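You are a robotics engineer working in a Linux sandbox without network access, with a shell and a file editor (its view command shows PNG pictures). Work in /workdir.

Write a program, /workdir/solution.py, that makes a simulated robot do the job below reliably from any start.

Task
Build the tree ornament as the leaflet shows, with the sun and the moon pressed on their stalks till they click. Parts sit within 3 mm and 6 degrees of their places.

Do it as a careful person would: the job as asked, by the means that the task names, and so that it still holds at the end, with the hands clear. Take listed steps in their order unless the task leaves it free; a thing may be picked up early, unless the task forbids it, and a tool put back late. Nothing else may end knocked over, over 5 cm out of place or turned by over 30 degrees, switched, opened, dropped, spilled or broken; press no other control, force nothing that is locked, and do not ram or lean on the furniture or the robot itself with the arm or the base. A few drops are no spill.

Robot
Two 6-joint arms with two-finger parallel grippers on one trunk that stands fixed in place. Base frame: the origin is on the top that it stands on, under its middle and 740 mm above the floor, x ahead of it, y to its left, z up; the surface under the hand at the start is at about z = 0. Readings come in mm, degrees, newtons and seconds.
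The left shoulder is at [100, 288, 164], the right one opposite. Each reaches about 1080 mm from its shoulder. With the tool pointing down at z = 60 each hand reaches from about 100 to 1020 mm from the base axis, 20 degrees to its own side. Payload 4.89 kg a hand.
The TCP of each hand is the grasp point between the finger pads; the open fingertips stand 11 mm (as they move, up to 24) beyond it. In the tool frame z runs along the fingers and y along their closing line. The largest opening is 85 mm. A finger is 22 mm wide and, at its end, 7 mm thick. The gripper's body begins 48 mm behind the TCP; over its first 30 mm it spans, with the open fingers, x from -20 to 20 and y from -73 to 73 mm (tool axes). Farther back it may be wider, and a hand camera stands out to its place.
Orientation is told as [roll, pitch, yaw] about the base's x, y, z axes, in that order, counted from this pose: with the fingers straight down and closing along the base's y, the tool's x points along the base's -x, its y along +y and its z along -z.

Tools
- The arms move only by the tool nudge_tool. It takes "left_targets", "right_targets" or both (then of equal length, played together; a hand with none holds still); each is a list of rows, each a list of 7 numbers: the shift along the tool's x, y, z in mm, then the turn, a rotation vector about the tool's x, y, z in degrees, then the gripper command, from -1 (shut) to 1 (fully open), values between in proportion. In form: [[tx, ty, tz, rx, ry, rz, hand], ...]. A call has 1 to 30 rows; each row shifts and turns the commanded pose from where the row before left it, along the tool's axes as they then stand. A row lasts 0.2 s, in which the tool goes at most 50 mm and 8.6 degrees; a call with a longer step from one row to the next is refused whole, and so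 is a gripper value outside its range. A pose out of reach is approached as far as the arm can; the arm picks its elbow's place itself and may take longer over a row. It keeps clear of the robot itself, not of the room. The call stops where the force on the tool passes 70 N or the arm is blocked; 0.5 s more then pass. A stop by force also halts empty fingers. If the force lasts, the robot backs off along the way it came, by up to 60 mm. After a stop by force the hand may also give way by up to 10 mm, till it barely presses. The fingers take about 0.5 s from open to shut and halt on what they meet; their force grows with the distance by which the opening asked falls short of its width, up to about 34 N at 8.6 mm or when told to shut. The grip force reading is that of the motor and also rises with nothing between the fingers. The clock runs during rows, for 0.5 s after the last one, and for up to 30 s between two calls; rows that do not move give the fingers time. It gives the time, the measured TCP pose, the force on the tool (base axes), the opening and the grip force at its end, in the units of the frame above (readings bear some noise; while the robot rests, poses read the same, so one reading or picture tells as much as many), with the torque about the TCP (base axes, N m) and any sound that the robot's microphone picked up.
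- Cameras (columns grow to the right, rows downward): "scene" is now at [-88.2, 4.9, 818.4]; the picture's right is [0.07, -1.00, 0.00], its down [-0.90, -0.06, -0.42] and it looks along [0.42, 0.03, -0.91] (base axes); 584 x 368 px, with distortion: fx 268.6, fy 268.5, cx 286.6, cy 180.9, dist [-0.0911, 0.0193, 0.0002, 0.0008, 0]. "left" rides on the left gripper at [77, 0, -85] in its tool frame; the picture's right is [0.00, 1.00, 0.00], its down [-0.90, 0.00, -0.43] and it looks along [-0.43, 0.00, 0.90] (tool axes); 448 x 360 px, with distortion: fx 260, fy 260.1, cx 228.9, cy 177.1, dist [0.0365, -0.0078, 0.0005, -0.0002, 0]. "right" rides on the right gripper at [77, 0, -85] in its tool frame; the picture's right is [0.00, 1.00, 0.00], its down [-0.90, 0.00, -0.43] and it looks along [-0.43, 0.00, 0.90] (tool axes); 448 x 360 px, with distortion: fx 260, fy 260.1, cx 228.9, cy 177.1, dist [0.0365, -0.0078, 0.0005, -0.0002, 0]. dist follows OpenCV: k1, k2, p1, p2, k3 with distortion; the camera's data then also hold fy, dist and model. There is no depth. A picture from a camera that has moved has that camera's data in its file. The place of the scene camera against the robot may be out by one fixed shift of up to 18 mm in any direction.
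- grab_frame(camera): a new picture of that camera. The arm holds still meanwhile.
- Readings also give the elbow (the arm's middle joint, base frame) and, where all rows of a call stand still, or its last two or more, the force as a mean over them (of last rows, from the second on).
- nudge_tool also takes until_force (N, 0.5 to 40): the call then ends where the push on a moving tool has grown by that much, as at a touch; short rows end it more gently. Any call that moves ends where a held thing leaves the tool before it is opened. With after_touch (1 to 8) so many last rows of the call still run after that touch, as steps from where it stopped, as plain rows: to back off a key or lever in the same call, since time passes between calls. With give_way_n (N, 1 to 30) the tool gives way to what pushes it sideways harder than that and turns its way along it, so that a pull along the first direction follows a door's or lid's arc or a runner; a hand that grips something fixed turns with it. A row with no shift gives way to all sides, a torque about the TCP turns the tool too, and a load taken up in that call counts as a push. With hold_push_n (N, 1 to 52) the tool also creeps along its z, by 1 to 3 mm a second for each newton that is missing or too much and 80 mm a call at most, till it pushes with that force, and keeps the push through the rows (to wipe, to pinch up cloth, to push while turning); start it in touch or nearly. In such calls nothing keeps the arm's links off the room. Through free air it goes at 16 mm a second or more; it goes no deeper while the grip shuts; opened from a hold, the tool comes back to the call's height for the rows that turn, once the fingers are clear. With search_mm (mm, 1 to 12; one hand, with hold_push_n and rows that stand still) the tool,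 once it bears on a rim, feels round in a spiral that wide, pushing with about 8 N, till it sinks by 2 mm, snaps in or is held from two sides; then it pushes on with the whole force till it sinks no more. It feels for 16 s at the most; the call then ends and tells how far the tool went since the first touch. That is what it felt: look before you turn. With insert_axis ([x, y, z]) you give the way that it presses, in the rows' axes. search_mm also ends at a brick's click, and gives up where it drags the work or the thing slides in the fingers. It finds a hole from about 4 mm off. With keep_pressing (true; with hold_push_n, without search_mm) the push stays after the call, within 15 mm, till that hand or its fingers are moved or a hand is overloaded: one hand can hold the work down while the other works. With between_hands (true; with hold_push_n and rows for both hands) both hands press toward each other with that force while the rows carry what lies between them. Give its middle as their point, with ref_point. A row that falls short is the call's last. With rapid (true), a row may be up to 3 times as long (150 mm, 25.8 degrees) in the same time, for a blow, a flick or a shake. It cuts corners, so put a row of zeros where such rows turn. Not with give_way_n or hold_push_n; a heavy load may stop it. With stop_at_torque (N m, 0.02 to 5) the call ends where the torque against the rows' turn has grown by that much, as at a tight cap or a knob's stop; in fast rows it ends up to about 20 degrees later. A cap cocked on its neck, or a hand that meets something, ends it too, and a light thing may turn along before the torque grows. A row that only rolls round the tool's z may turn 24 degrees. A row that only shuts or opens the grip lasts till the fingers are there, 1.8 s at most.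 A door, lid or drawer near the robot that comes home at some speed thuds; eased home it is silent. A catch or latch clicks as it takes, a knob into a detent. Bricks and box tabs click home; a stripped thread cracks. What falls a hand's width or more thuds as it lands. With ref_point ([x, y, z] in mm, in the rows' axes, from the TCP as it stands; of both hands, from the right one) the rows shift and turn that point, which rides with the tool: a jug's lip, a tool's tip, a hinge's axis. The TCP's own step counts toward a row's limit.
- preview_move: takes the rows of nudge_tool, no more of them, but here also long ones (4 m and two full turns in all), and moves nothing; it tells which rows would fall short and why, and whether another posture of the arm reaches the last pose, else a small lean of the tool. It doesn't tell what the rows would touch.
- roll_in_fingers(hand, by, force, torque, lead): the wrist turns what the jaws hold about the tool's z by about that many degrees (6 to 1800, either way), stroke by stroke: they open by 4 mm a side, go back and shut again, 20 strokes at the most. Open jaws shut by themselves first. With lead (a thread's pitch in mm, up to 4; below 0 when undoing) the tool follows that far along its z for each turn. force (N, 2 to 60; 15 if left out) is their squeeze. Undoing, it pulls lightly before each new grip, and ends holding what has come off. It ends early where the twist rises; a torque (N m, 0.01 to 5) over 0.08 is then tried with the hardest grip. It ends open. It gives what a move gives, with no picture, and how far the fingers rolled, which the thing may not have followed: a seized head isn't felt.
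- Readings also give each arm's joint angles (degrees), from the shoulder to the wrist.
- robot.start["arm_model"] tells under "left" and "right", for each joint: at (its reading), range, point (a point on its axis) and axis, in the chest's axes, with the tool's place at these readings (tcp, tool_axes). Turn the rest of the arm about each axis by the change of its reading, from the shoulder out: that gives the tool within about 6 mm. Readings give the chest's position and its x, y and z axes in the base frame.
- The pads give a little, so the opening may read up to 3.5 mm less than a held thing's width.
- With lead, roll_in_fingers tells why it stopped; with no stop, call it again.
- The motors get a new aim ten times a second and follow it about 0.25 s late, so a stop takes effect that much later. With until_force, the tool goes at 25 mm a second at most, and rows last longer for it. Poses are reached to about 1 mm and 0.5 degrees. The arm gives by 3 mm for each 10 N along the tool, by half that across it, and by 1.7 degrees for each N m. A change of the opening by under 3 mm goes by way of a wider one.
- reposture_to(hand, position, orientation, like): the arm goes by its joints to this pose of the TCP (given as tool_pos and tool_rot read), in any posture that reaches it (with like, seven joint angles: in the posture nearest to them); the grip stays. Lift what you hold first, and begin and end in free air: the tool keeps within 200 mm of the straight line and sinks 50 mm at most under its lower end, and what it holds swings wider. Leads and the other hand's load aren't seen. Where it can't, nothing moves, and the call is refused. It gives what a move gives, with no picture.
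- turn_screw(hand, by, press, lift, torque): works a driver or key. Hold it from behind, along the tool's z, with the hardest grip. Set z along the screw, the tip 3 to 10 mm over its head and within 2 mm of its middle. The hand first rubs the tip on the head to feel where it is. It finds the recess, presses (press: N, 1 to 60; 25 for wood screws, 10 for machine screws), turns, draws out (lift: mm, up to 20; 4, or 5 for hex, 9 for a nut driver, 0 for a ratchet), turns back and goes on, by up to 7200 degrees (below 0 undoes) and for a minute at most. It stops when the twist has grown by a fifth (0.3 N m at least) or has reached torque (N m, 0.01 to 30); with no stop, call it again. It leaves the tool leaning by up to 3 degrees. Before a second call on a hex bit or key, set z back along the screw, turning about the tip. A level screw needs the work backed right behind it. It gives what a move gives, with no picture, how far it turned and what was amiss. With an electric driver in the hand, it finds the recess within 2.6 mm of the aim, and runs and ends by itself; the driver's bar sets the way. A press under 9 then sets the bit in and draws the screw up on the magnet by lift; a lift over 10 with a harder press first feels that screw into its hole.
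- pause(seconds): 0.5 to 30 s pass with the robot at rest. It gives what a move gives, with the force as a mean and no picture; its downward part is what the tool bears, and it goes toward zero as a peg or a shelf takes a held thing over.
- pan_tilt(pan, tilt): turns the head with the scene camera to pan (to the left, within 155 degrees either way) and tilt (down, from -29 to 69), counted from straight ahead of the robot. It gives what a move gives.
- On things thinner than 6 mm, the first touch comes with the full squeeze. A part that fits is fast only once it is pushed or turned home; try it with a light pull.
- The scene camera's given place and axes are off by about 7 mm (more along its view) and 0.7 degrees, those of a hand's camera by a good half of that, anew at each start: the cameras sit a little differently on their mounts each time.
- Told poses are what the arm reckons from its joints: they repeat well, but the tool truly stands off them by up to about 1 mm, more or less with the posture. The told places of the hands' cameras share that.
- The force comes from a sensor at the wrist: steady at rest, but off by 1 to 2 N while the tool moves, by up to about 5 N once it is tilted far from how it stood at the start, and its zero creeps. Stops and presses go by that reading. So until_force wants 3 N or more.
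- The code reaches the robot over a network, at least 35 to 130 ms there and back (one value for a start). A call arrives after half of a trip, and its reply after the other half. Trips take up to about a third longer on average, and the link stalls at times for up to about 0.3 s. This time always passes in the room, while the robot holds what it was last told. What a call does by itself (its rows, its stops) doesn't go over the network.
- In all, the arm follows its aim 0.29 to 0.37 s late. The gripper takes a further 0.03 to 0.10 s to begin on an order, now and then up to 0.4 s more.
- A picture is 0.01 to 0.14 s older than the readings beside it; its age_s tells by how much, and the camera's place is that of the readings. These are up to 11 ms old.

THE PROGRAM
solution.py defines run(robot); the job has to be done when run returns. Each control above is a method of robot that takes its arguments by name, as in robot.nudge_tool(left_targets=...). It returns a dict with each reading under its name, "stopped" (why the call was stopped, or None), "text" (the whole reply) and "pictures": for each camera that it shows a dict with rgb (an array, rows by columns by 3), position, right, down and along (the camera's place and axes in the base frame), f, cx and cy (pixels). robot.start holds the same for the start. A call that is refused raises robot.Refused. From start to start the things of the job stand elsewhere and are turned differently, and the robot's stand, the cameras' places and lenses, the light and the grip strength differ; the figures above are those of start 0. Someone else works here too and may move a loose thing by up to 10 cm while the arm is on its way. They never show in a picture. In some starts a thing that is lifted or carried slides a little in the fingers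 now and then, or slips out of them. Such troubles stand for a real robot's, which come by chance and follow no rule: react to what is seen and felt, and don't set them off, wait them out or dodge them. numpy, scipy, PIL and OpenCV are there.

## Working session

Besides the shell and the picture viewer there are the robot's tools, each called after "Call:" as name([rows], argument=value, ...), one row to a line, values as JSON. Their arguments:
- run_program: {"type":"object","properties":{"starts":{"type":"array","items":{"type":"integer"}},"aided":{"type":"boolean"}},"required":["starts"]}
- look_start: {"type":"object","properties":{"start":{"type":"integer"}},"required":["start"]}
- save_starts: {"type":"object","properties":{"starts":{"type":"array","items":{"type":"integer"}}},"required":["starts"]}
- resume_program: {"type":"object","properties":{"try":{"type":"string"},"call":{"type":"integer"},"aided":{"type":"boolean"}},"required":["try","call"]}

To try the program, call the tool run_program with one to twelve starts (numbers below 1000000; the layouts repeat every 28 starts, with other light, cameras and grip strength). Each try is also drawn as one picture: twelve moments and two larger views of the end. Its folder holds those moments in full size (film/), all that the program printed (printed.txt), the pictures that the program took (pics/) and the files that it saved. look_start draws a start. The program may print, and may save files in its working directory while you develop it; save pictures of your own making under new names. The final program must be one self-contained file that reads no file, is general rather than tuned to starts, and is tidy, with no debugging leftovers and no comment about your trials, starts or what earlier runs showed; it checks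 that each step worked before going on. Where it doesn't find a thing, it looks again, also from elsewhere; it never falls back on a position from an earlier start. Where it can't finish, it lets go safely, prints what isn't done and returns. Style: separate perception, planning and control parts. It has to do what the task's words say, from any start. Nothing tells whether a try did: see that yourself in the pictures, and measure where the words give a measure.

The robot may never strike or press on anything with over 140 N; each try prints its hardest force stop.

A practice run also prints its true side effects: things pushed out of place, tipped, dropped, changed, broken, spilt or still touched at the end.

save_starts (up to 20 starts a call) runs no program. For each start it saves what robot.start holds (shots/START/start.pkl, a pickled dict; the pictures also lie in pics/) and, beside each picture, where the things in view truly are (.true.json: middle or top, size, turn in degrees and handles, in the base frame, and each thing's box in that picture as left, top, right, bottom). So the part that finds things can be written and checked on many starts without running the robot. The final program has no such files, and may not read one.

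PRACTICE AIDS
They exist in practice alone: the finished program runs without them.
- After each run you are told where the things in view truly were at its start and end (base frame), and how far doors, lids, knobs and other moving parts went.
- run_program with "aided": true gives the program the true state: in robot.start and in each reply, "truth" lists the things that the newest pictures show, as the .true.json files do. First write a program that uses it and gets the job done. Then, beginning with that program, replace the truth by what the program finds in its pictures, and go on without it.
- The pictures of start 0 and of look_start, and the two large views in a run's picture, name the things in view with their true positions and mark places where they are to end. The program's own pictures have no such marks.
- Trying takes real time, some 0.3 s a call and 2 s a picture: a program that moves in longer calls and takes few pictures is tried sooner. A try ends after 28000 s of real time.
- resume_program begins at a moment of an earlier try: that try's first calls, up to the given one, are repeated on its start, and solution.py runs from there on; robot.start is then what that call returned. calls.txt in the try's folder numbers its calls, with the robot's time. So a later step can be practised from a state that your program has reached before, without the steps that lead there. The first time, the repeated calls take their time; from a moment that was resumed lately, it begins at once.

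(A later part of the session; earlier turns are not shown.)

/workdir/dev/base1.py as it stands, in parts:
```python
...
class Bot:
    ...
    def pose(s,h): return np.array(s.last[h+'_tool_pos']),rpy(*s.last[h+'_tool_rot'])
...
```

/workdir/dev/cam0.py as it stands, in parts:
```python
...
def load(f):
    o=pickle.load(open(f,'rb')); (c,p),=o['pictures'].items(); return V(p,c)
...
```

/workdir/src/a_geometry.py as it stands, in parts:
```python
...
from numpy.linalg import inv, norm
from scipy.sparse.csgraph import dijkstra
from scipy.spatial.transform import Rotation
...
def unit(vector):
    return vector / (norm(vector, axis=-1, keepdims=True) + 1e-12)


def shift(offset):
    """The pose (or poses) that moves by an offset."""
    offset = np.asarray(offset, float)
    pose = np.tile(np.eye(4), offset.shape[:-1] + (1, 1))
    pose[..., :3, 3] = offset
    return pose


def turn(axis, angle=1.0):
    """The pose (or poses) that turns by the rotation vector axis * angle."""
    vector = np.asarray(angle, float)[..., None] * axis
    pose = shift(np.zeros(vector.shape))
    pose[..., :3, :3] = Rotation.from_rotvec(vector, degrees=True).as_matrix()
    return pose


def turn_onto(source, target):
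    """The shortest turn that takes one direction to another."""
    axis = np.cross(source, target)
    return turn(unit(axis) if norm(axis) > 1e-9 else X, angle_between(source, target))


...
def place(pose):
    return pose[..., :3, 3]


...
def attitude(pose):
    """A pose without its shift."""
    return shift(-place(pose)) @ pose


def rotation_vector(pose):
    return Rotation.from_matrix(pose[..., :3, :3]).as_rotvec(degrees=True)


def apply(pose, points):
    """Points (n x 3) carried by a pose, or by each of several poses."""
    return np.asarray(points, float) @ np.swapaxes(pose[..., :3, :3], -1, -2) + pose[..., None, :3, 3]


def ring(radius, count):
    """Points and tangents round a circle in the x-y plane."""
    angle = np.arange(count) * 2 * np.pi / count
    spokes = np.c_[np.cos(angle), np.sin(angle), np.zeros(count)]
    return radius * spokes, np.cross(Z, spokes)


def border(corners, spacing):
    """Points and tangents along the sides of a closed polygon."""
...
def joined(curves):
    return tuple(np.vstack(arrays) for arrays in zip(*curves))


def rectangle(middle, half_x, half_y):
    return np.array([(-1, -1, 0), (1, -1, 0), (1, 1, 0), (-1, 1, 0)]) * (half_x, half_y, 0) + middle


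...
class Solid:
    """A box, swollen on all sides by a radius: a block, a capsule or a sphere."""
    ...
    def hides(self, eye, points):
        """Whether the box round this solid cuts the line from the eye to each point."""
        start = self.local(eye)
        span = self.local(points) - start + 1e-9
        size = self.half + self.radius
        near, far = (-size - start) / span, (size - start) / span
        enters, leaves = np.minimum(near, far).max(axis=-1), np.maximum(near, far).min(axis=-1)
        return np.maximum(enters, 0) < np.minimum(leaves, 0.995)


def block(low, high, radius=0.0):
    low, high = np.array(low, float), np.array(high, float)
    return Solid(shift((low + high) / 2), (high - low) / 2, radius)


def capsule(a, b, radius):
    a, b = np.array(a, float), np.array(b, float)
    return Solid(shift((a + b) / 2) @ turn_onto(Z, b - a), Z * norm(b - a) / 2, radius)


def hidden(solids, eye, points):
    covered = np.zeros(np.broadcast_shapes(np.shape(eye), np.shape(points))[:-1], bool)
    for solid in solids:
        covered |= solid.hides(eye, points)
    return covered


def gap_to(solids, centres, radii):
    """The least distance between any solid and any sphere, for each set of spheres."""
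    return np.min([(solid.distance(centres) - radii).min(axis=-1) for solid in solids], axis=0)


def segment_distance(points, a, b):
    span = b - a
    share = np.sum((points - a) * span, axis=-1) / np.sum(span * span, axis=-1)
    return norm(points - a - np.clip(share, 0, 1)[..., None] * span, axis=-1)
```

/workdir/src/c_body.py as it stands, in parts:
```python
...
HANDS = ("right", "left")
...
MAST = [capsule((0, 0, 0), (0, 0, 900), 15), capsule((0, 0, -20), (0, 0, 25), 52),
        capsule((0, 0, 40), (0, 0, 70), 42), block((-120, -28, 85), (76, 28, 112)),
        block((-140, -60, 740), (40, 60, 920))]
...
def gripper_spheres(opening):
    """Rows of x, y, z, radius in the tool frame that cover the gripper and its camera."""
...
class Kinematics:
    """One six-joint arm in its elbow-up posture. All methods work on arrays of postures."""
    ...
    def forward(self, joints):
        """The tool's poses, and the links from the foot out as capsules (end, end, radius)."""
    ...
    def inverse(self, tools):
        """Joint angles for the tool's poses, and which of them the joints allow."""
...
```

View /workdir/v/m.png

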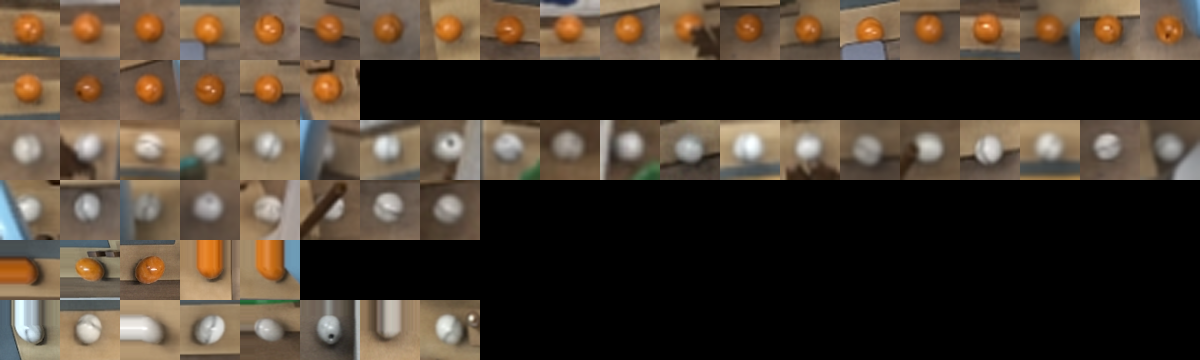

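```bash
cd /workdir && cat > src/b_kit.py <<'E'
# ======================================================================================
# The kit
# ======================================================================================

# Lowest and highest hue, saturation and brightness (1 is the picture's median).
ORANGE = (17, 0.68, 0.5), (33, 1.0, 99)
WHITE = (0, 0.0, 0.95), (360, 0.2, 99)
BLUE = (205, 0.35, 0.3), (245, 1.0, 99)
WALNUT = (10, 0.35, 0.1), (40, 0.9, 0.75)
GREEN = (80, 0.25, 0.1), (150, 1.0, 99)
TEAL = (160, 0.3, 0.1), (200, 1.0, 99)

BOARD_TOP, MAT_TOP, HOLDER_TOP, BASE_TOP = 14.0, 15.5, 30.0, 40.0
HOLE_DEPTH = 15.0
SUN_HOLE, MOON_HOLE = (42, 48), (42, -48)
SHORT_SLOT, LEFT_SLOT, RIGHT_SLOT = (-26, 0), (-18, 95), (-18, -95)


class Shape:
    """How a kind of thing looks and how much room it takes, in its own frame."""
    solids = []
    colour = None
    lying = np.eye(4)       # its pose when it lies on a surface at height 0
    footprint = None        # the polygon of its colour, level when it lies

    def outline(self, eye):
        """Points and tangents of the edges that show from a place."""
        raise NotImplementedError


class Board(Shape):
    solids = [block((-145, -330, 0), (145, 330, BOARD_TOP)), block((-95, -160, 0), (95, 160, MAT_TOP))]

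    def outline(self, eye):
        return joined([border(rectangle(BOARD_TOP * Z, 145, 330), 16),
                       border(rectangle(MAT_TOP * Z, 95, 160), 8)])


class Base(Shape):
    solids = [block((-62, -145, MAT_TOP), (30, 145, BASE_TOP)), block((0, -120, MAT_TOP), (66, 120, BASE_TOP))]
    colour = BLUE
    footprint = rectangle(BASE_TOP * Z, 42, 142)

    def outline(self, eye):
        half = np.c_[[(-62, 125), (-40, 145), (25, 140), (66, 100)], np.full(4, BASE_TOP)]
        rim, tangents = ring(6.25, 16)
        holes = [(rim + (*hole, BASE_TOP), tangents) for hole in (SUN_HOLE, MOON_HOLE)]
        slots = [border(rectangle((*slot, BASE_TOP), 3.3, 12.3), 3.5)
                 for slot in (SHORT_SLOT, LEFT_SLOT, RIGHT_SLOT)]
        return joined([border(np.vstack([half, half[::-1] * (1, -1, 1)]), 5), *holes, *slots])


class Leaflet(Shape):
    """A sheet that leans back from its lower edge."""
    solids = [block((0, -210, 0), (200, 210, 300), 4).at(turn(Y, 27))]
    colour = WHITE
    footprint = rectangle(20 * X, 20, 212)


class Half(Shape):
    """Half a tree: a plate in the y-z plane with its foot at the origin."""
    width = 6.0
    turns = (0, 180)
    lying = shift(3 * Z) @ turn(Y, 90)
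    holder = block((-15, -30, 0), (15, 30, HOLDER_TOP))

    def __init__(self, colour, profile, grip_height, depth):
        self.colour, self.grip_heights, self.depth = colour, (grip_height,), depth
        side = np.c_[np.zeros(len(profile)), profile]
        self.footprint = np.vstack([side, side[::-1] * (1, -1, 1)])
        self.middle = side[:, 2].max() / 2 * Z
        self.solids = [block((-3, -max(a[1], b[1]), a[2]), (3, max(a[1], b[1]), b[2]))
                       for a, b in zip(side, side[1:]) if b[2] > a[2]]
        self.spheres = np.insert(border(self.footprint, 12)[0], 3, 4, axis=1)

    def outline(self, eye):
        points, tangents = border(self.footprint, 4)
        rim_shows = np.sum(np.cross(tangents, X) * (eye - points), axis=1) > 0
        return points + np.outer(np.where(rim_shows, -1, 1) * np.sign(eye[0]), self.width / 2 * X), tangents


class Stalk(Shape):
    """A rod with its foot at the origin and a brass pin at its upper end."""
    PIN, PIN_RADIUS = 9.0, 2.8
    width = 12.0
    depth = HOLE_DEPTH
    turns = range(0, 360, 30)
    colour = WALNUT
    lying = shift(6 * Z) @ turn(Y, 90)
    holder = block((-17, -17, 0), (17, 17, HOLDER_TOP))

    def __init__(self, length):
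        self.shoulder = length - self.PIN
        self.grip_heights = (length - 50,)
        self.middle = length / 2 * Z
        self.footprint = np.array([(0, 6, 0), (0, 6, self.shoulder), (0, -6, self.shoulder), (0, -6, 0)])
        self.solids = [capsule(6 * Z, (length - 6) * Z, 6)]
        self.spheres = np.insert(np.linspace(6 * Z, (length - 6) * Z, 12), 3, 6, axis=1)

    def outline(self, eye):
        away = -unit(eye * (1, 1, 0))
        across = np.cross(away, Z)
        wood = np.linspace(2 * Z, (self.shoulder - 2) * Z, 24)
        pin = np.linspace((self.shoulder + 3) * Z, (self.shoulder + 7) * Z, 3)
        sides = np.vstack([line + side * radius * across for side in (-1, 1)
                           for line, radius in ((wood, self.width / 2), (pin, self.PIN_RADIUS))])
        rim, tangents = ring(self.width / 2, 20)
        foot, top = rim @ away * eye[2] < 0, rim @ away * (eye[2] - self.shoulder) > 0
        return joined([(sides, np.tile(Z, (len(sides), 1))), (rim[foot], tangents[foot]),
                       (rim[top] + self.shoulder * Z, tangents[top])])


class Ball(Shape):
    """A sphere about the origin, with a flat on its -z side that bears the socket."""
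    depth = Stalk.PIN
    turns = range(0, 360, 15)
    middle = np.zeros(3)

    def __init__(self, colour, radius, flat):
        self.colour, self.radius, self.flat, self.width = colour, radius, flat, 2 * radius
        self.grip_heights = (3 - flat, -5.0)
        self.lying = shift((radius + flat) / 2 * Z)
        self.footprint = ring(radius, 16)[0]
        self.solids = [Solid(np.eye(4), np.zeros(3), radius)]
        self.spheres = np.array([[0, 0, 0, radius]])

    def outline(self, eye):
        share = (self.radius / norm(eye)) ** 2
        points, tangents = ring(self.radius * np.sqrt(1 - share), 60)
        facing = turn_onto(Z, eye)
        return apply(facing, points) + share * eye, apply(facing, tangents)


TALL_TIERS = np.array([(12, 18), (33, 18), (21.5, 49), (27.8, 49), (15.7, 78.3), (21.3, 78.3)])
SHORT_TIERS = np.array([(12, 18), (28, 18), (18.3, 37.6), (23.5, 37.6), (13.3, 56), (18.2, 56)])
RESIN_FOOT = [(3.3, 3), (4.8, 0), (12, 0)]
TALL_WOOD = Half(WALNUT, [(12, 0), *(TALL_TIERS + (0, HOLE_DEPTH)), (16.2, 104), (3.3, 104), (3.3, 63)],
                 grip_height=72, depth=HOLE_DEPTH)
SHORT_WOOD = Half(WALNUT, [(12, 0), *(SHORT_TIERS + (0, HOLE_DEPTH)), (13.8, 78), (3.3, 78), (3.3, 48)],
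                  grip_height=47, depth=HOLE_DEPTH)
GREEN_RESIN = Half(GREEN, [(3.3, 48.5), *RESIN_FOOT, *TALL_TIERS, (3.6, 115)], grip_height=93, depth=89)
TEAL_RESIN = Half(TEAL, [(3.3, 33.8), *RESIN_FOOT, *SHORT_TIERS, (3.2, 80)], grip_height=66.5, depth=63)
LONG_STALK, SHORT_STALK = Stalk(144), Stalk(104)
SUN, MOON = Ball(ORANGE, 19, 16), Ball(WHITE, 14, 12)


@dataclass(eq=False)
class Thing:
    name: str
    shape: Shape
    pose: np.ndarray = None     # None while its place is unknown

    def solids(self):
        return [] if self.pose is None else [solid.at(self.pose) for solid in self.shape.solids]


@dataclass(eq=False)
class Part(Thing):
    seat: np.ndarray = None     # where it belongs, in the frame of the ornament's base
    holder: np.ndarray = None   # where it comes from, in the frame of the board
    rests_on: Thing = None
    clicked: bool = False
    done: bool = False


def parts_in_order():
    """The parts in the order of the leaflet's steps."""
    def planted(name, shape, hole, holder):
        return Part(name, shape, seat=shift((*hole, BASE_TOP - HOLE_DEPTH)), holder=shift((*holder, 0)))

    def pinned(name, shape, stalk):
        return Part(name, shape, seat=stalk.seat @ shift((stalk.shape.shoulder + shape.flat) * Z), rests_on=stalk)

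    def crossed(name, shape, wood, holder):
        return Part(name, shape, seat=wood.seat @ shift(HOLE_DEPTH * Z) @ turn(Z, 90),
                    holder=shift((*holder, 0)), rests_on=wood)

    long = planted("long stalk", LONG_STALK, SUN_HOLE, (-40, -295))
    short = planted("short stalk", SHORT_STALK, MOON_HOLE, (-40, 295))
    middle = planted("short wooden half", SHORT_WOOD, SHORT_SLOT, (-90, 210))
    right = planted("right wooden half", TALL_WOOD, RIGHT_SLOT, (5, 210))
    left = planted("left wooden half", TALL_WOOD, LEFT_SLOT, (100, 210))
    return [short, long, pinned("moon", MOON, short), pinned("sun", SUN, long), middle, right, left,
            crossed("teal resin half", TEAL_RESIN, middle, (-90, -210)),
            crossed("left resin half", GREEN_RESIN, left, (5, -210)),
            crossed("right resin half", GREEN_RESIN, right, (100, -210))]


class World:
    """What is known about the things on the table."""
    TABLE = block((-2000, -2000, -100), (2000, 2000, 0))

    def __init__(self):
        self.board = Thing("parts board", Board())
        self.base = Thing("ornament base", Base())
        self.leaflet = Thing("leaflet", Leaflet())
        self.parts = parts_in_order()

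    def solids(self, *without):
        things = [thing for thing in (self.board, self.base, self.leaflet, *self.parts) if thing not in without]
        holders = [part.shape.holder.at(self.board.pose @ part.holder) for part in self.parts
                   if part.holder is not None and self.board.pose is not None]
        return [self.TABLE, *holders, *(solid for thing in things for solid in thing.solids())]

    def ground(self, points):
        """The height of the surface under each point."""
        heights = np.zeros(np.shape(points)[:-1])
        for solid in self.board.solids() + self.base.solids():
            over = np.all(np.abs(solid.local(points)[..., :2]) < solid.half[:2], axis=-1)
            heights = np.maximum(heights, over * (place(solid.pose)[2] + solid.half[2]))
        return heights


E
cat > src/d_perception.py <<'E'
# ======================================================================================
# Perception
# ======================================================================================

# How far a pose may be off: along x, y, z and about x, y, z.
FIXED = np.zeros(6)
MOUNTED = np.array([3, 3, 4, 0.5, 0.5, 0.5])
SPOTTED = np.array([7, 7, 2, 0.5, 0.5, 3])
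MEASURED = np.array([1.5, 1.5, 1, 0.1, 0.1, 0.5])
STANDING = np.array([1, 1, 1.5, 2.5, 2.5, 2])
FALLEN = np.array([6, 6, 2, 3, 3, 6])
HELD = np.array([4, 4, 4, 4, 4, 4])


def nudged(pose, change):
    """A pose shifted and turned about its own origin by six numbers (or by each row of such)."""
    return shift(place(pose) + change[..., :3]) @ turn(change[..., 3:]) @ attitude(pose)


def sample(image, pixels):
    """An image's values at an array of pixel positions."""
    pixels = np.asarray(pixels, np.float32)
    return cv2.remap(image, pixels[..., 0], pixels[..., 1], cv2.INTER_LINEAR)


class View:
    """A picture with its camera's pose. The robot's own body, as spheres, hides parts of it."""
    FAINTEST_EDGE, CLEAR_EDGE = 4.0, 15.0

    def __init__(self, picture, mount, robot_spheres):
        self.told = shift(picture["position"])
        axes = np.c_[picture["right"], picture["down"], picture["along"]]
        self.told[:3, :3] = Rotation.from_matrix(axes).as_matrix()
        self.mount = mount
        self.focal = np.array([picture["f"], picture.get("fy", picture["f"])])
        self.centre = np.array([picture["cx"], picture["cy"]])
        self.lens = picture.get("dist", np.zeros(5))
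        self.image = cv2.GaussianBlur(np.asarray(picture["rgb"], np.float32), (0, 0), 0.6)
        self.size = np.array(self.image.shape[1::-1])
        self.spheres = robot_spheres[norm(robot_spheres[:, :3] - self.eye, axis=1) > robot_spheres[:, 3] + 10]
        across, down = (cv2.Sobel(self.image, -1, *order) / 8 for order in ((1, 0), (0, 1)))
        products = np.stack([across * across, across * down, down * down], axis=-1).sum(axis=2)
        self.slopes = cv2.GaussianBlur(products, (0, 0), 0.7)

    @property
    def eye(self):
        return place(self.told @ self.mount)

    def project(self, points):
        local = apply(inv(self.told @ self.mount), points)
        x, y = np.clip(np.moveaxis(local[..., :2] / np.maximum(local[..., 2:], 1e-3), -1, 0), -1.5, 1.5)
        k1, k2, p1, p2, k3 = self.lens
        r2 = x * x + y * y
        radial = 1 + r2 * (k1 + r2 * (k2 + r2 * k3))
        return self.centre + self.focal * np.stack([x * radial + 2 * p1 * x * y + p2 * (r2 + 2 * x * x),
                                                    y * radial + 2 * p2 * x * y + p1 * (r2 + 2 * y * y)], axis=-1)

    def project_edges(self, pose, points, tangents):
        """Where edge points fall in the picture, and the edge's normals there."""
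        pixels = self.project(apply(pose, points))
        along = unit(self.project(apply(pose, points + 0.1 * tangents)) - pixels)
        return pixels, along[..., ::-1] * (-1, 1)

    def shows(self, points, solids):
        """Which points are in the picture, with neither the robot nor a solid in front of them."""
        pixels = self.project(points)
        framed = np.all((pixels > 4) & (pixels < self.size - 5), axis=1)
        passes = segment_distance(self.spheres[:, :3], self.eye, points[:, None]) > self.spheres[:, 3]
        return framed & passes.all(axis=1) & ~hidden(solids, self.eye, points)

    def coloured(self, colour):
        """An image that is 1 where the picture has a colour and 0 elsewhere."""
        hsv = cv2.cvtColor(self.image, cv2.COLOR_RGB2HSV)
        hsv[..., 2] /= np.median(hsv[..., 2])
        return np.float32(np.all((hsv >= colour[0]) & (hsv <= colour[1]), axis=2))

    def visible_outline(self, shape, pose, solids):
        points, tangents = shape.outline(apply(inv(pose), [self.eye])[0])
        shown = self.shows(apply(pose, points), solids)
        return points[shown], tangents[shown]

    def rough_pose(self, shape, pose, slack, solids):
        """The pose within the slack whose outline runs best along edges, by a narrowing random search."""
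        points, tangents = self.visible_outline(shape, pose, solids)
        if len(points) == 0:
            return pose
        every = 1 + len(points) // 120
        chance, best = np.random.default_rng(0), np.zeros(6)
        for spread in (1.2, 0.6, 0.3, 0.1):
            trials = np.vstack([best, best + spread * chance.normal(size=(700, 6))])
            pixels, normals = self.project_edges(nudged(pose, trials * slack), points[::every], tangents[::every])
            u, v = np.moveaxis(normals, -1, 0)
            squares = np.sum(sample(self.slopes, pixels) * np.stack([u * u, 2 * u * v, v * v], axis=-1), axis=-1)
            support = np.tanh(np.sqrt(np.abs(squares)) / self.CLEAR_EDGE).mean(axis=1)
            best = trials[np.argmax(support - 0.004 * np.sum(trials ** 2, axis=1))]
        return nudged(pose, best * slack)

    def match_edges(self, shape, pose, solids, reach):
        """For the outline's points, the nearest strong edges in the picture, to a part of a pixel."""
        points, tangents = self.visible_outline(shape, pose, solids)
        pixels, normals = self.project_edges(pose, points, tangents)
        if len(points) == 0:
            return Matches(self, points, pixels, normals, 0)
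        steps = np.arange(-reach - 1, reach + 1.01, 0.25)
        lines = pixels[:, None] + steps[:, None] * normals[:, None]
        aside = (normals[:, ::-1] * (-1, 1))[:, None]
        profile = np.mean([sample(self.image, lines + k * aside) for k in (-1, 0, 1)], axis=0)
        slope = norm(profile[:, 6:] - profile[:, :-6], axis=2) / 1.5
        before, here, after = slope[:, :-2], slope[:, 1:-1], slope[:, 2:]
        offsets = steps[4:-4] + 0.125 * (before - after) / np.minimum(before - 2 * here + after, -1e-6)
        peaks = (here >= before) & (here >= after) & (here > self.FAINTEST_EDGE)
        chosen = np.argmax(peaks * here * np.exp(-0.5 * (steps[4:-4] / reach) ** 2), axis=1)
        edges = pixels + offsets[np.arange(len(points)), chosen, None] * normals
        found = peaks.any(axis=1)
        return Matches(self, points[found], edges[found], normals[found], len(points))


@dataclass
class Matches:
    """Points of an outline and the edges in one view that they were paired with."""
    view: View
    points: np.ndarray
    edges: np.ndarray
    normals: np.ndarray
    sought: int

    def misses(self, pose):
        return np.sum((self.view.project(apply(pose, self.points)) - self.edges) * self.normals, axis=1)


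def fit_outline(views, shape, pose, slack, solids, mount_slack=FIXED):
    """The pose that lays a shape's outline on the views' edges, and the share of it that agrees.

    With a mount slack, the views' common camera mount is fitted too and left in the views.
    """
    mounts = [view.mount for view in views]

    def misses(change, matches):
        for view, mount in zip(views, mounts):
            view.mount = nudged(mount, change[6:] * mount_slack)
        moved = nudged(pose, change[:6] * slack)
        return np.concatenate([match.misses(moved) for match in matches])

    def costs(change, matches, scale):
        pixels = misses(change, matches)
        return np.r_[np.sign(pixels) * scale * np.sqrt(np.log1p((pixels / scale) ** 2)), 0.5 * change]

    change = np.zeros(12)
    guesses = [view.rough_pose(shape, pose, np.hypot(slack, mount_slack), solids) for view in views]
    for reach, scale in ((3, 2.0), (2, 0.7), (1.5, 0.4)):
        matches = [view.match_edges(shape, guess, solids, reach) for view, guess in zip(views, guesses)]
        change = least_squares(costs, change, args=(matches, scale), ftol=1e-3, max_nfev=20).x
        agreeing = np.sum(np.abs(misses(change, matches)) < 0.7)
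        guesses = [nudged(pose, change[:6] * slack)] * len(views)
    return guesses[0], agreeing / max(sum(match.sought for match in matches), 20)


def spot(view, shape, solids, ground=None, yaws=(0,)):
    """Poses, likeliest first, at which a patch of the shape's colour and footprint lies in a view."""
    cell = 3.0
    grid = np.moveaxis(np.mgrid[-200:800:cell, -650:650:cell, 0:1][..., 0], 0, -1)
    if ground is not None:
        grid[..., 2] = ground(grid)
    footprint = apply(shape.lying, shape.footprint)
    middle = (footprint.min(axis=0) + footprint.max(axis=0)) / 2
    points = grid + middle[2] * Z
    patches = sample(view.coloured(shape.colour), view.project(points))
    patches[patches > 0] *= view.shows(points[patches > 0], solids)
    half = int(norm(footprint - middle, axis=1).max() / cell) + 5
    scores = []
    for yaw in yaws:
        corners = apply(turn(Z, yaw), footprint - middle)[:, 1::-1] / cell + half
        inside = cv2.fillPoly(np.zeros((2 * half + 1,) * 2, np.float32), [np.int32(corners * 16)], 1, shift=4)
        around = cv2.dilate(inside, np.ones((7, 7))) - inside
        scores.append(cv2.filter2D(patches, -1, inside / inside.sum() - around / around.sum()))
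    best, best_yaw = np.max(scores, axis=0), np.array(yaws)[np.argmax(scores, axis=0)]
    poses = []
    while len(poses) < 3 and best.max() > 0.22:
        at = np.unravel_index(best.argmax(), best.shape)
        poses.append((best[at], shift(grid[at]) @ turn(Z, best_yaw[at]) @ shift(-middle * (1, 1, 0)) @ shape.lying))
        best[norm(grid - grid[at], axis=-1) < half * cell] = 0
    return poses


def find_socket(views, ball, centre, solids):
    """The direction from a ball's centre to its socket, or None where no view shows the dark hole."""
    directions = unit(np.random.default_rng(0).normal(size=(20000, 3)))
    across = unit(np.cross(directions, X))
    spokes = ring(1, 8)[0][:, :2] @ np.stack([across, np.cross(directions, across)], axis=1)
    mouths = centre + ball.flat * directions
    darkness, weights = [], []
    for view in views:
        grey = view.image.max(axis=2)
        hole, flat = (sample(grey, view.project(mouths[:, None] + radius * spokes)) for radius in (1.8, 4.8))
        darkness.append(1 - hole.mean(axis=1) / (flat.min(axis=1) + 1))
        facing = np.maximum(np.sum(directions * unit(view.eye - mouths), axis=1) - 0.4, 0)
        telling = facing > 0
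        facing[telling] *= view.shows(mouths[telling], solids)
        weights.append(facing)
    score = np.sum(np.multiply(darkness, weights), axis=0) / (np.sum(weights, axis=0) + 0.02)
    return score.max(), unit(directions[score > 0.8 * score.max()].mean(axis=0))


E
sed -i 's/^from scipy.sparse.csgraph import dijkstra/from scipy.optimize import least_squares\nfrom scipy.sparse.csgraph import dijkstra/' src/a_geometry.py
python - <<'E'
s=open('/workdir/src/c_body.py').read()
s=s.rstrip('\n')+'''

    def spheres(self, joints, carried):
        """Spheres that cover the links and what the tool carries (spheres in its frame)."""
        tool, links = self.forward(joints)
        groups = [(np.linspace(a, b, 2 + int(norm(b[0] - a[0]) / radius), axis=1), radius) for a, b, radius in links]
        groups.append((apply(tool, carried[:, :3]), carried[:, 3]))
        return np.hstack([np.insert(centres, 3, radii, axis=2) for centres, radii in groups])


'''
open('/workdir/src/c_body.py','w').write(s)
E
cat > dev/lib.py <<'E'
import glob,pickle,json,time,os,sys
for _f in sorted(glob.glob('/workdir/src/*.py')): exec(compile(open(_f).read(),_f,'exec'))
np.set_printoptions(precision=2,suppress=True,linewidth=200)
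def truth(s):
    T={}
    for c in ('scene','left','right'):
        for t in json.load(open(f'/workdir/shots/{s}/pics/000_{c}.true.json'))['things']: T[t['name']]=t
    T['B']=np.array([T['blue ornament base']['centre'][0]-2,T['blue ornament base']['centre'][1],0.])
    if s==8: T['orange sun ball']=dict(centre=[192,319,17],tilt=0,yaw=0)
    if s==12: T['orange sun ball']=dict(centre=[189,299,31],tilt=0,yaw=0)
    return T
S0=pickle.load(open('/workdir/shots/0/start.pkl','rb'))
KIN={h:Kinematics(h,S0) for h in HANDS}
def rspheres(o): return np.vstack([KIN[h].spheres(np.delete(o[h+'_joint angles'],2),gripper_spheres(o[h+'_opening']))[0] for h in HANDS])
def pview(f,cam=None,mount=np.eye(4)):
    o=pickle.load(open(f,'rb')); p=o['pictures'][cam] if cam else list(o['pictures'].values())[0]
    v=View(p,mount,rspheres(o)); v.o=o; v.rgb=p['rgb']; return v
def yaw(p): return np.degrees(np.arctan2(p[1,0],p[0,0]))
def draw(v,items,sc=2,crop=None):
    im=cv2.resize(np.ascontiguousarray(v.rgb[...,::-1]),None,fx=sc,fy=sc,interpolation=cv2.INTER_CUBIC)
    for P,col in items:
        for u in v.project(P): cv2.circle(im,tuple(np.int32(((u+.5)*sc-.5)*16)),16,col,-1,cv2.LINE_AA,4)
    if crop:
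        c=(v.project(items[0][0]).mean(0)+.5)*sc; im=cv2.getRectSubPix(im,(crop,crop),tuple(np.round(c)))
    return im
def sheet(ims,cols,out='/workdir/v/m.png'):
    H=max(i.shape[0] for i in ims);W=max(i.shape[1] for i in ims)
    ims=[np.pad(i,((0,H-i.shape[0]),(0,W-i.shape[1]),(0,0))) for i in ims]
    ims+=[ims[0]*0]*(-len(ims)%cols)
    cv2.imwrite(out,np.vstack([np.hstack(ims[r:r+cols]) for r in range(0,len(ims),cols)]))
E
cat > dev/t7.py <<'E'
exec(open('dev/lib.py').read())
for s in range(28):
    T=truth(s); v=pview(f'shots/{s}/start.pkl','scene'); w=World(); t0=time.time()
    b=spot(v,w.base.shape,MAST,yaws=range(-45,46,3)); l=spot(v,w.leaflet.shape,MAST,yaws=range(-30,31,3)); t1=time.time()
    w.base.pose=w.board.pose=shift(T['B'])
    p,q=fit_outline([v],w.base.shape,w.base.pose,FIXED,MAST,mount_slack=np.array([12,12,12,.7,.7,.7])); t2=time.time()
    l2=spot(v,w.leaflet.shape,MAST+w.solids(),yaws=range(-30,31,3)); L=T['ornament leaflet']
    if l2: w.leaflet.pose=l2[0][1]
    out=f"{s} base {[round(float(x[0]),2) for x in b]} {(place(b[0][1])-T['B'])[:2].round()} {yaw(b[0][1]):.0f} q{q:.2f} leaf {[(round(float(x[0]),2),*(place(x[1])-L['centre'])[:2].round().tolist(),round(yaw(x[1])-L['yaw']-90)) for x in l2[:2]]}"
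    for p in w.parts:
        if p.holder is not None: p.pose=w.board.pose@p.holder@shift(14*Z)
    for n,sh in (('orange sun ball',SUN),('white moon ball',MOON)):
        c=spot(v,sh,MAST+w.solids(),w.ground); out+=f" {n[-9:-5]} {[(round(float(x[0]),2),round(norm((place(x[1])-T[n]['centre'])[:2]))) for x in c]}"
    print(out)
print(t1-t0,t2-t1,time.time()-t2)
E
python dev/t7.py
```

```text
Traceback (most recent call last):
  File "/workdir/dev/t7.py", line 9, in <module>
    out=f"{s} base {[round(float(x[0]),2) for x in b]} {(place(b[0][1])-T['B'])[:2].round()} {yaw(b[0][1]):.0f} q{q:.2f} leaf {[(round(float(x[0]),2),*(place(x[1])-L['centre'])[:2].round().tolist(),round(yaw(x[1])-L['yaw']-90)) for x in l2[:2]]}"
                                                               ~^^^
IndexError: list index out of range
```

```bash
cd /workdir && sed -i 's/        return np.maximum(enters, 0) < np.minimum(leaves, 0.995)/        return (enters > 0) \& (enters < np.minimum(leaves, 0.995))/' src/a_geometry.py && python dev/t7.py
```

```text
0 base [0.42, 0.36] [ 9. 17.] 3 q0.99 leaf [(0.3, -94.0, -2.0, 0), (0.23, -88.0, 260.0, -3)]  sun [] moon [(0.8, 2), (0.52, 480), (0.5, 463)]
1 base [0.26, 0.25, 0.22] [  1. 575.] 0 q0.97 leaf [(0.32, -690.0, -622.0, -1)]  sun [(0.67, 1)] moon [(0.73, 3), (0.55, 398), (0.53, 741)]
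2 base [0.24] [ 8. -2.] 3 q0.98 leaf [(0.55, -756.0, -382.0, 2), (0.5, -750.0, -606.0, -1)]  sun [(0.82, 2), (0.61, 753), (0.35, 670)] moon [(0.62, 817), (0.55, 263), (0.53, 324)]
3 base [0.44, 0.29, 0.22] [ -3. -10.] 3 q0.97 leaf [(0.32, -717.0, -677.0, 1), (0.29, -96.0, 89.0, -2)]  sun [] moon [(0.72, 3), (0.62, 265), (0.55, 407)]
4 base [0.38, 0.26, 0.26] [ 15. -10.] 3 q0.99 leaf [(0.33, -94.0, 2.0, 0), (0.28, -274.0, -679.0, 0)]  sun [(0.79, 0)] moon [(0.79, 4), (0.52, 508), (0.52, 395)]
5 base [0.46, 0.3] [ 3. 44.] 0 q0.99 leaf [(0.37, -110.0, 157.0, -2), (0.26, -680.0, -700.0, -5)]  sun [(0.72, 4)] moon [(0.56, 298), (0.55, 981), (0.53, 1013)]
6 base [0.51, 0.46] [  7. -80.] 3 q1.00 leaf [(0.46, -93.0, -22.0, 0), (0.46, -744.0, -153.0, -3)]  sun [(0.68, 2), (0.64, 717), (0.62, 779)] moon [(0.81, 436), (0.61, 613), (0.55, 752)]Traceback (most recent call last):
  File "/workdir/dev/t7.py", line 3, in <module>
    T=truth(s); v=pview(f'shots/{s}/start.pkl','scene'); w=World(); t0=time.time()
  File "<string>", line 8, in truth
KeyError: 'blue ornament base'
```

```bash
cd /workdir && cat > dev/t8.py <<'E'
exec(open('dev/lib.py').read())
ims=[]
for s in (1,2,7,19):
    v=pview(f'shots/{s}/start.pkl','scene')
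    g=np.moveaxis(np.mgrid[-200:800:12,-650:650:12,0:1][...,0],0,-1).reshape(-1,3)
    im=draw(v,[(g[~v.shows(g,MAST)],(0,0,255))],1); im[v.coloured(BLUE)>0]=(255,255,0); im[v.coloured(ORANGE)>0]=(0,255,255);ims.append(im)
sheet(ims,2)
E
python dev/t8.py && echo ok
```

```text
ok
```

View /workdir/v/m.png

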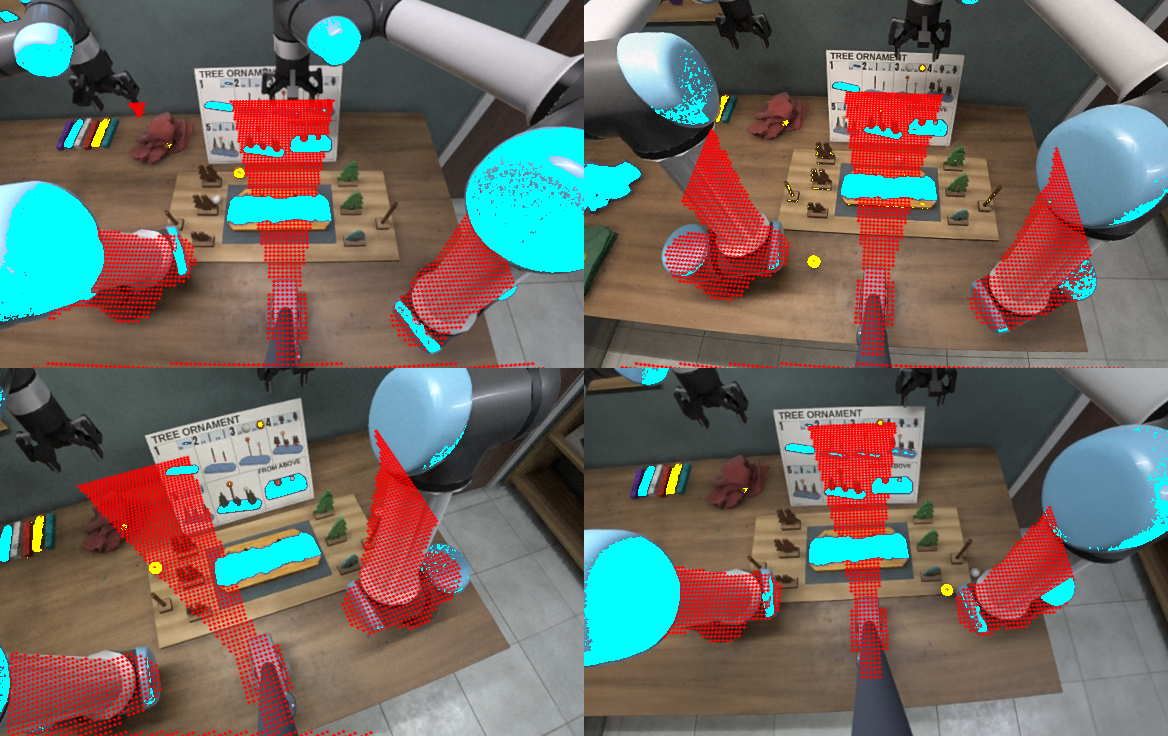

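```bash
cd /workdir && cat > dev/t5.py <<'E'
exec(open('dev/lib.py').read())
import re
S=gripper_spheres(51); good=[];bad=[]
for s in (8,12):
    for h,ps,t in pickle.load(open(f'runs/009_start{s}/prev.dat','rb')):
        m=re.search(r'\(row (\d): .*?short by ([\d.]+) mm and ([\d.]+)',t); k=KIN[h]
        if not m: good.append(k.spheres(k.inverse(ps[-1])[0],S)[0])
        else:
            i=int(m[1]); d=float(m[2]); D=inv(ps[i-1])@ps[i]; f=1-d/norm(place(D))
            T=ps[i-1]@shift(place(D)*f)@turn(rotation_vector(D),f)
            if abs(T[1,3])<200: bad.append(k.spheres(k.inverse(T)[0],S)[0])
good=np.array(good);bad=np.array(bad)
g=lambda M,A:gap_to(M,A[...,:3],A[...,3])
bad=bad[g(MAST[1:4],bad)>0]; res=[]
for x0 in range(-120,1,10):
    for x1 in range(-260,1,10):
        c=[capsule((x0,0,110),(x1,0,800),15)]; b=g(c,bad); res.append((np.subtract(*np.percentile(b,[75,15])),x0,x1,np.median(b),g(c,good).min()))
for r in sorted(res)[:5]: print(np.array(r))
r=sorted(res)[0]; print(np.sort(g([capsule((r[1],0,110),(r[2],0,800),15)],bad)).round())
c=np.linspace((r[1],0,110),(r[2],0,800),60)
sheet([draw(pview(f'runs/008_start6/{n}.pkl'),[(c,(0,0,255))],1) for n in ('mast1','mast2')]+[draw(pview('shots/7/start.pkl','scene'),[(c,(0,0,255))],1)[:,200:520]],3)
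E
python dev/t5.py
```

```text
Traceback (most recent call last):
  File "/workdir/dev/t5.py", line 12, in <module>
    good=np.array(good);bad=np.array(bad)
ValueError: setting an array element with a sequence. The requested array has an inhomogeneous shape after 1 dimensions. The detected shape was (484,) + inhomogeneous part.
```

View /workdir/v/m.png

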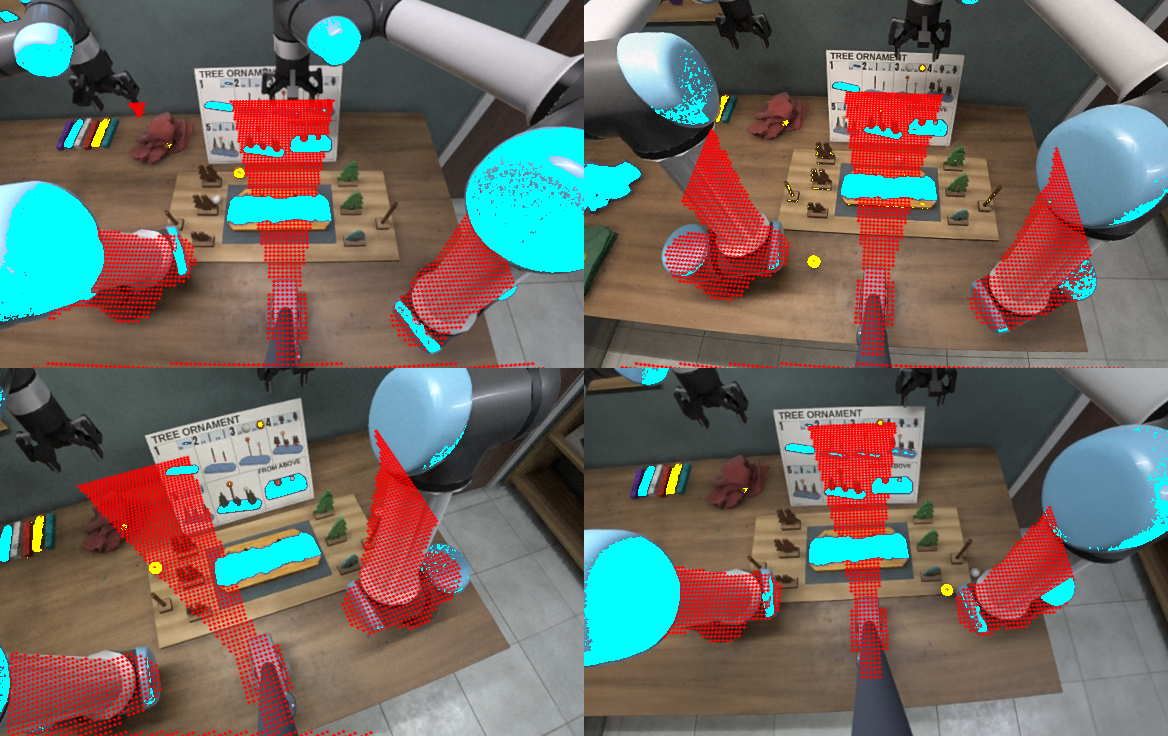

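```bash
cd /workdir && sed -i 's|2 + int(norm(b\[0\] - a\[0\]) / radius)|2 + round(norm(b[0] - a[0]) / radius - 0.4)|' src/c_body.py && grep -n "2 + round" src/c_body.py && rm -f v/m.png && python dev/t5.py && ls v/m.png
```

```text
92:        groups = [(np.linspace(a, b, 2 + round(norm(b[0] - a[0]) / radius - 0.4), axis=1), radius) for a, b, radius in links]
[   4.53  -30.   -180.     26.73    2.96]
[   4.61  -20.   -180.     19.67    2.24]
[   4.67  -40.   -190.     36.41    3.33]
[   4.95  -20.   -170.     17.03    1.48]
[   4.96  -40.   -200.     38.35    3.57]
[ 21.  21.  21.  23.  23.  23.  24.  24.  25.  25.  25.  25.  25.  25.  25.  25.  25.  26.  26.  26.  26.  26.  26.  27.  27.  27.  27.  27.  27.  27.  27.  28.  28.  28.  28.  29.  29.  29.  30.
 139. 139. 143. 166. 170. 172. 177. 182. 192. 206.]
v/m.png
```

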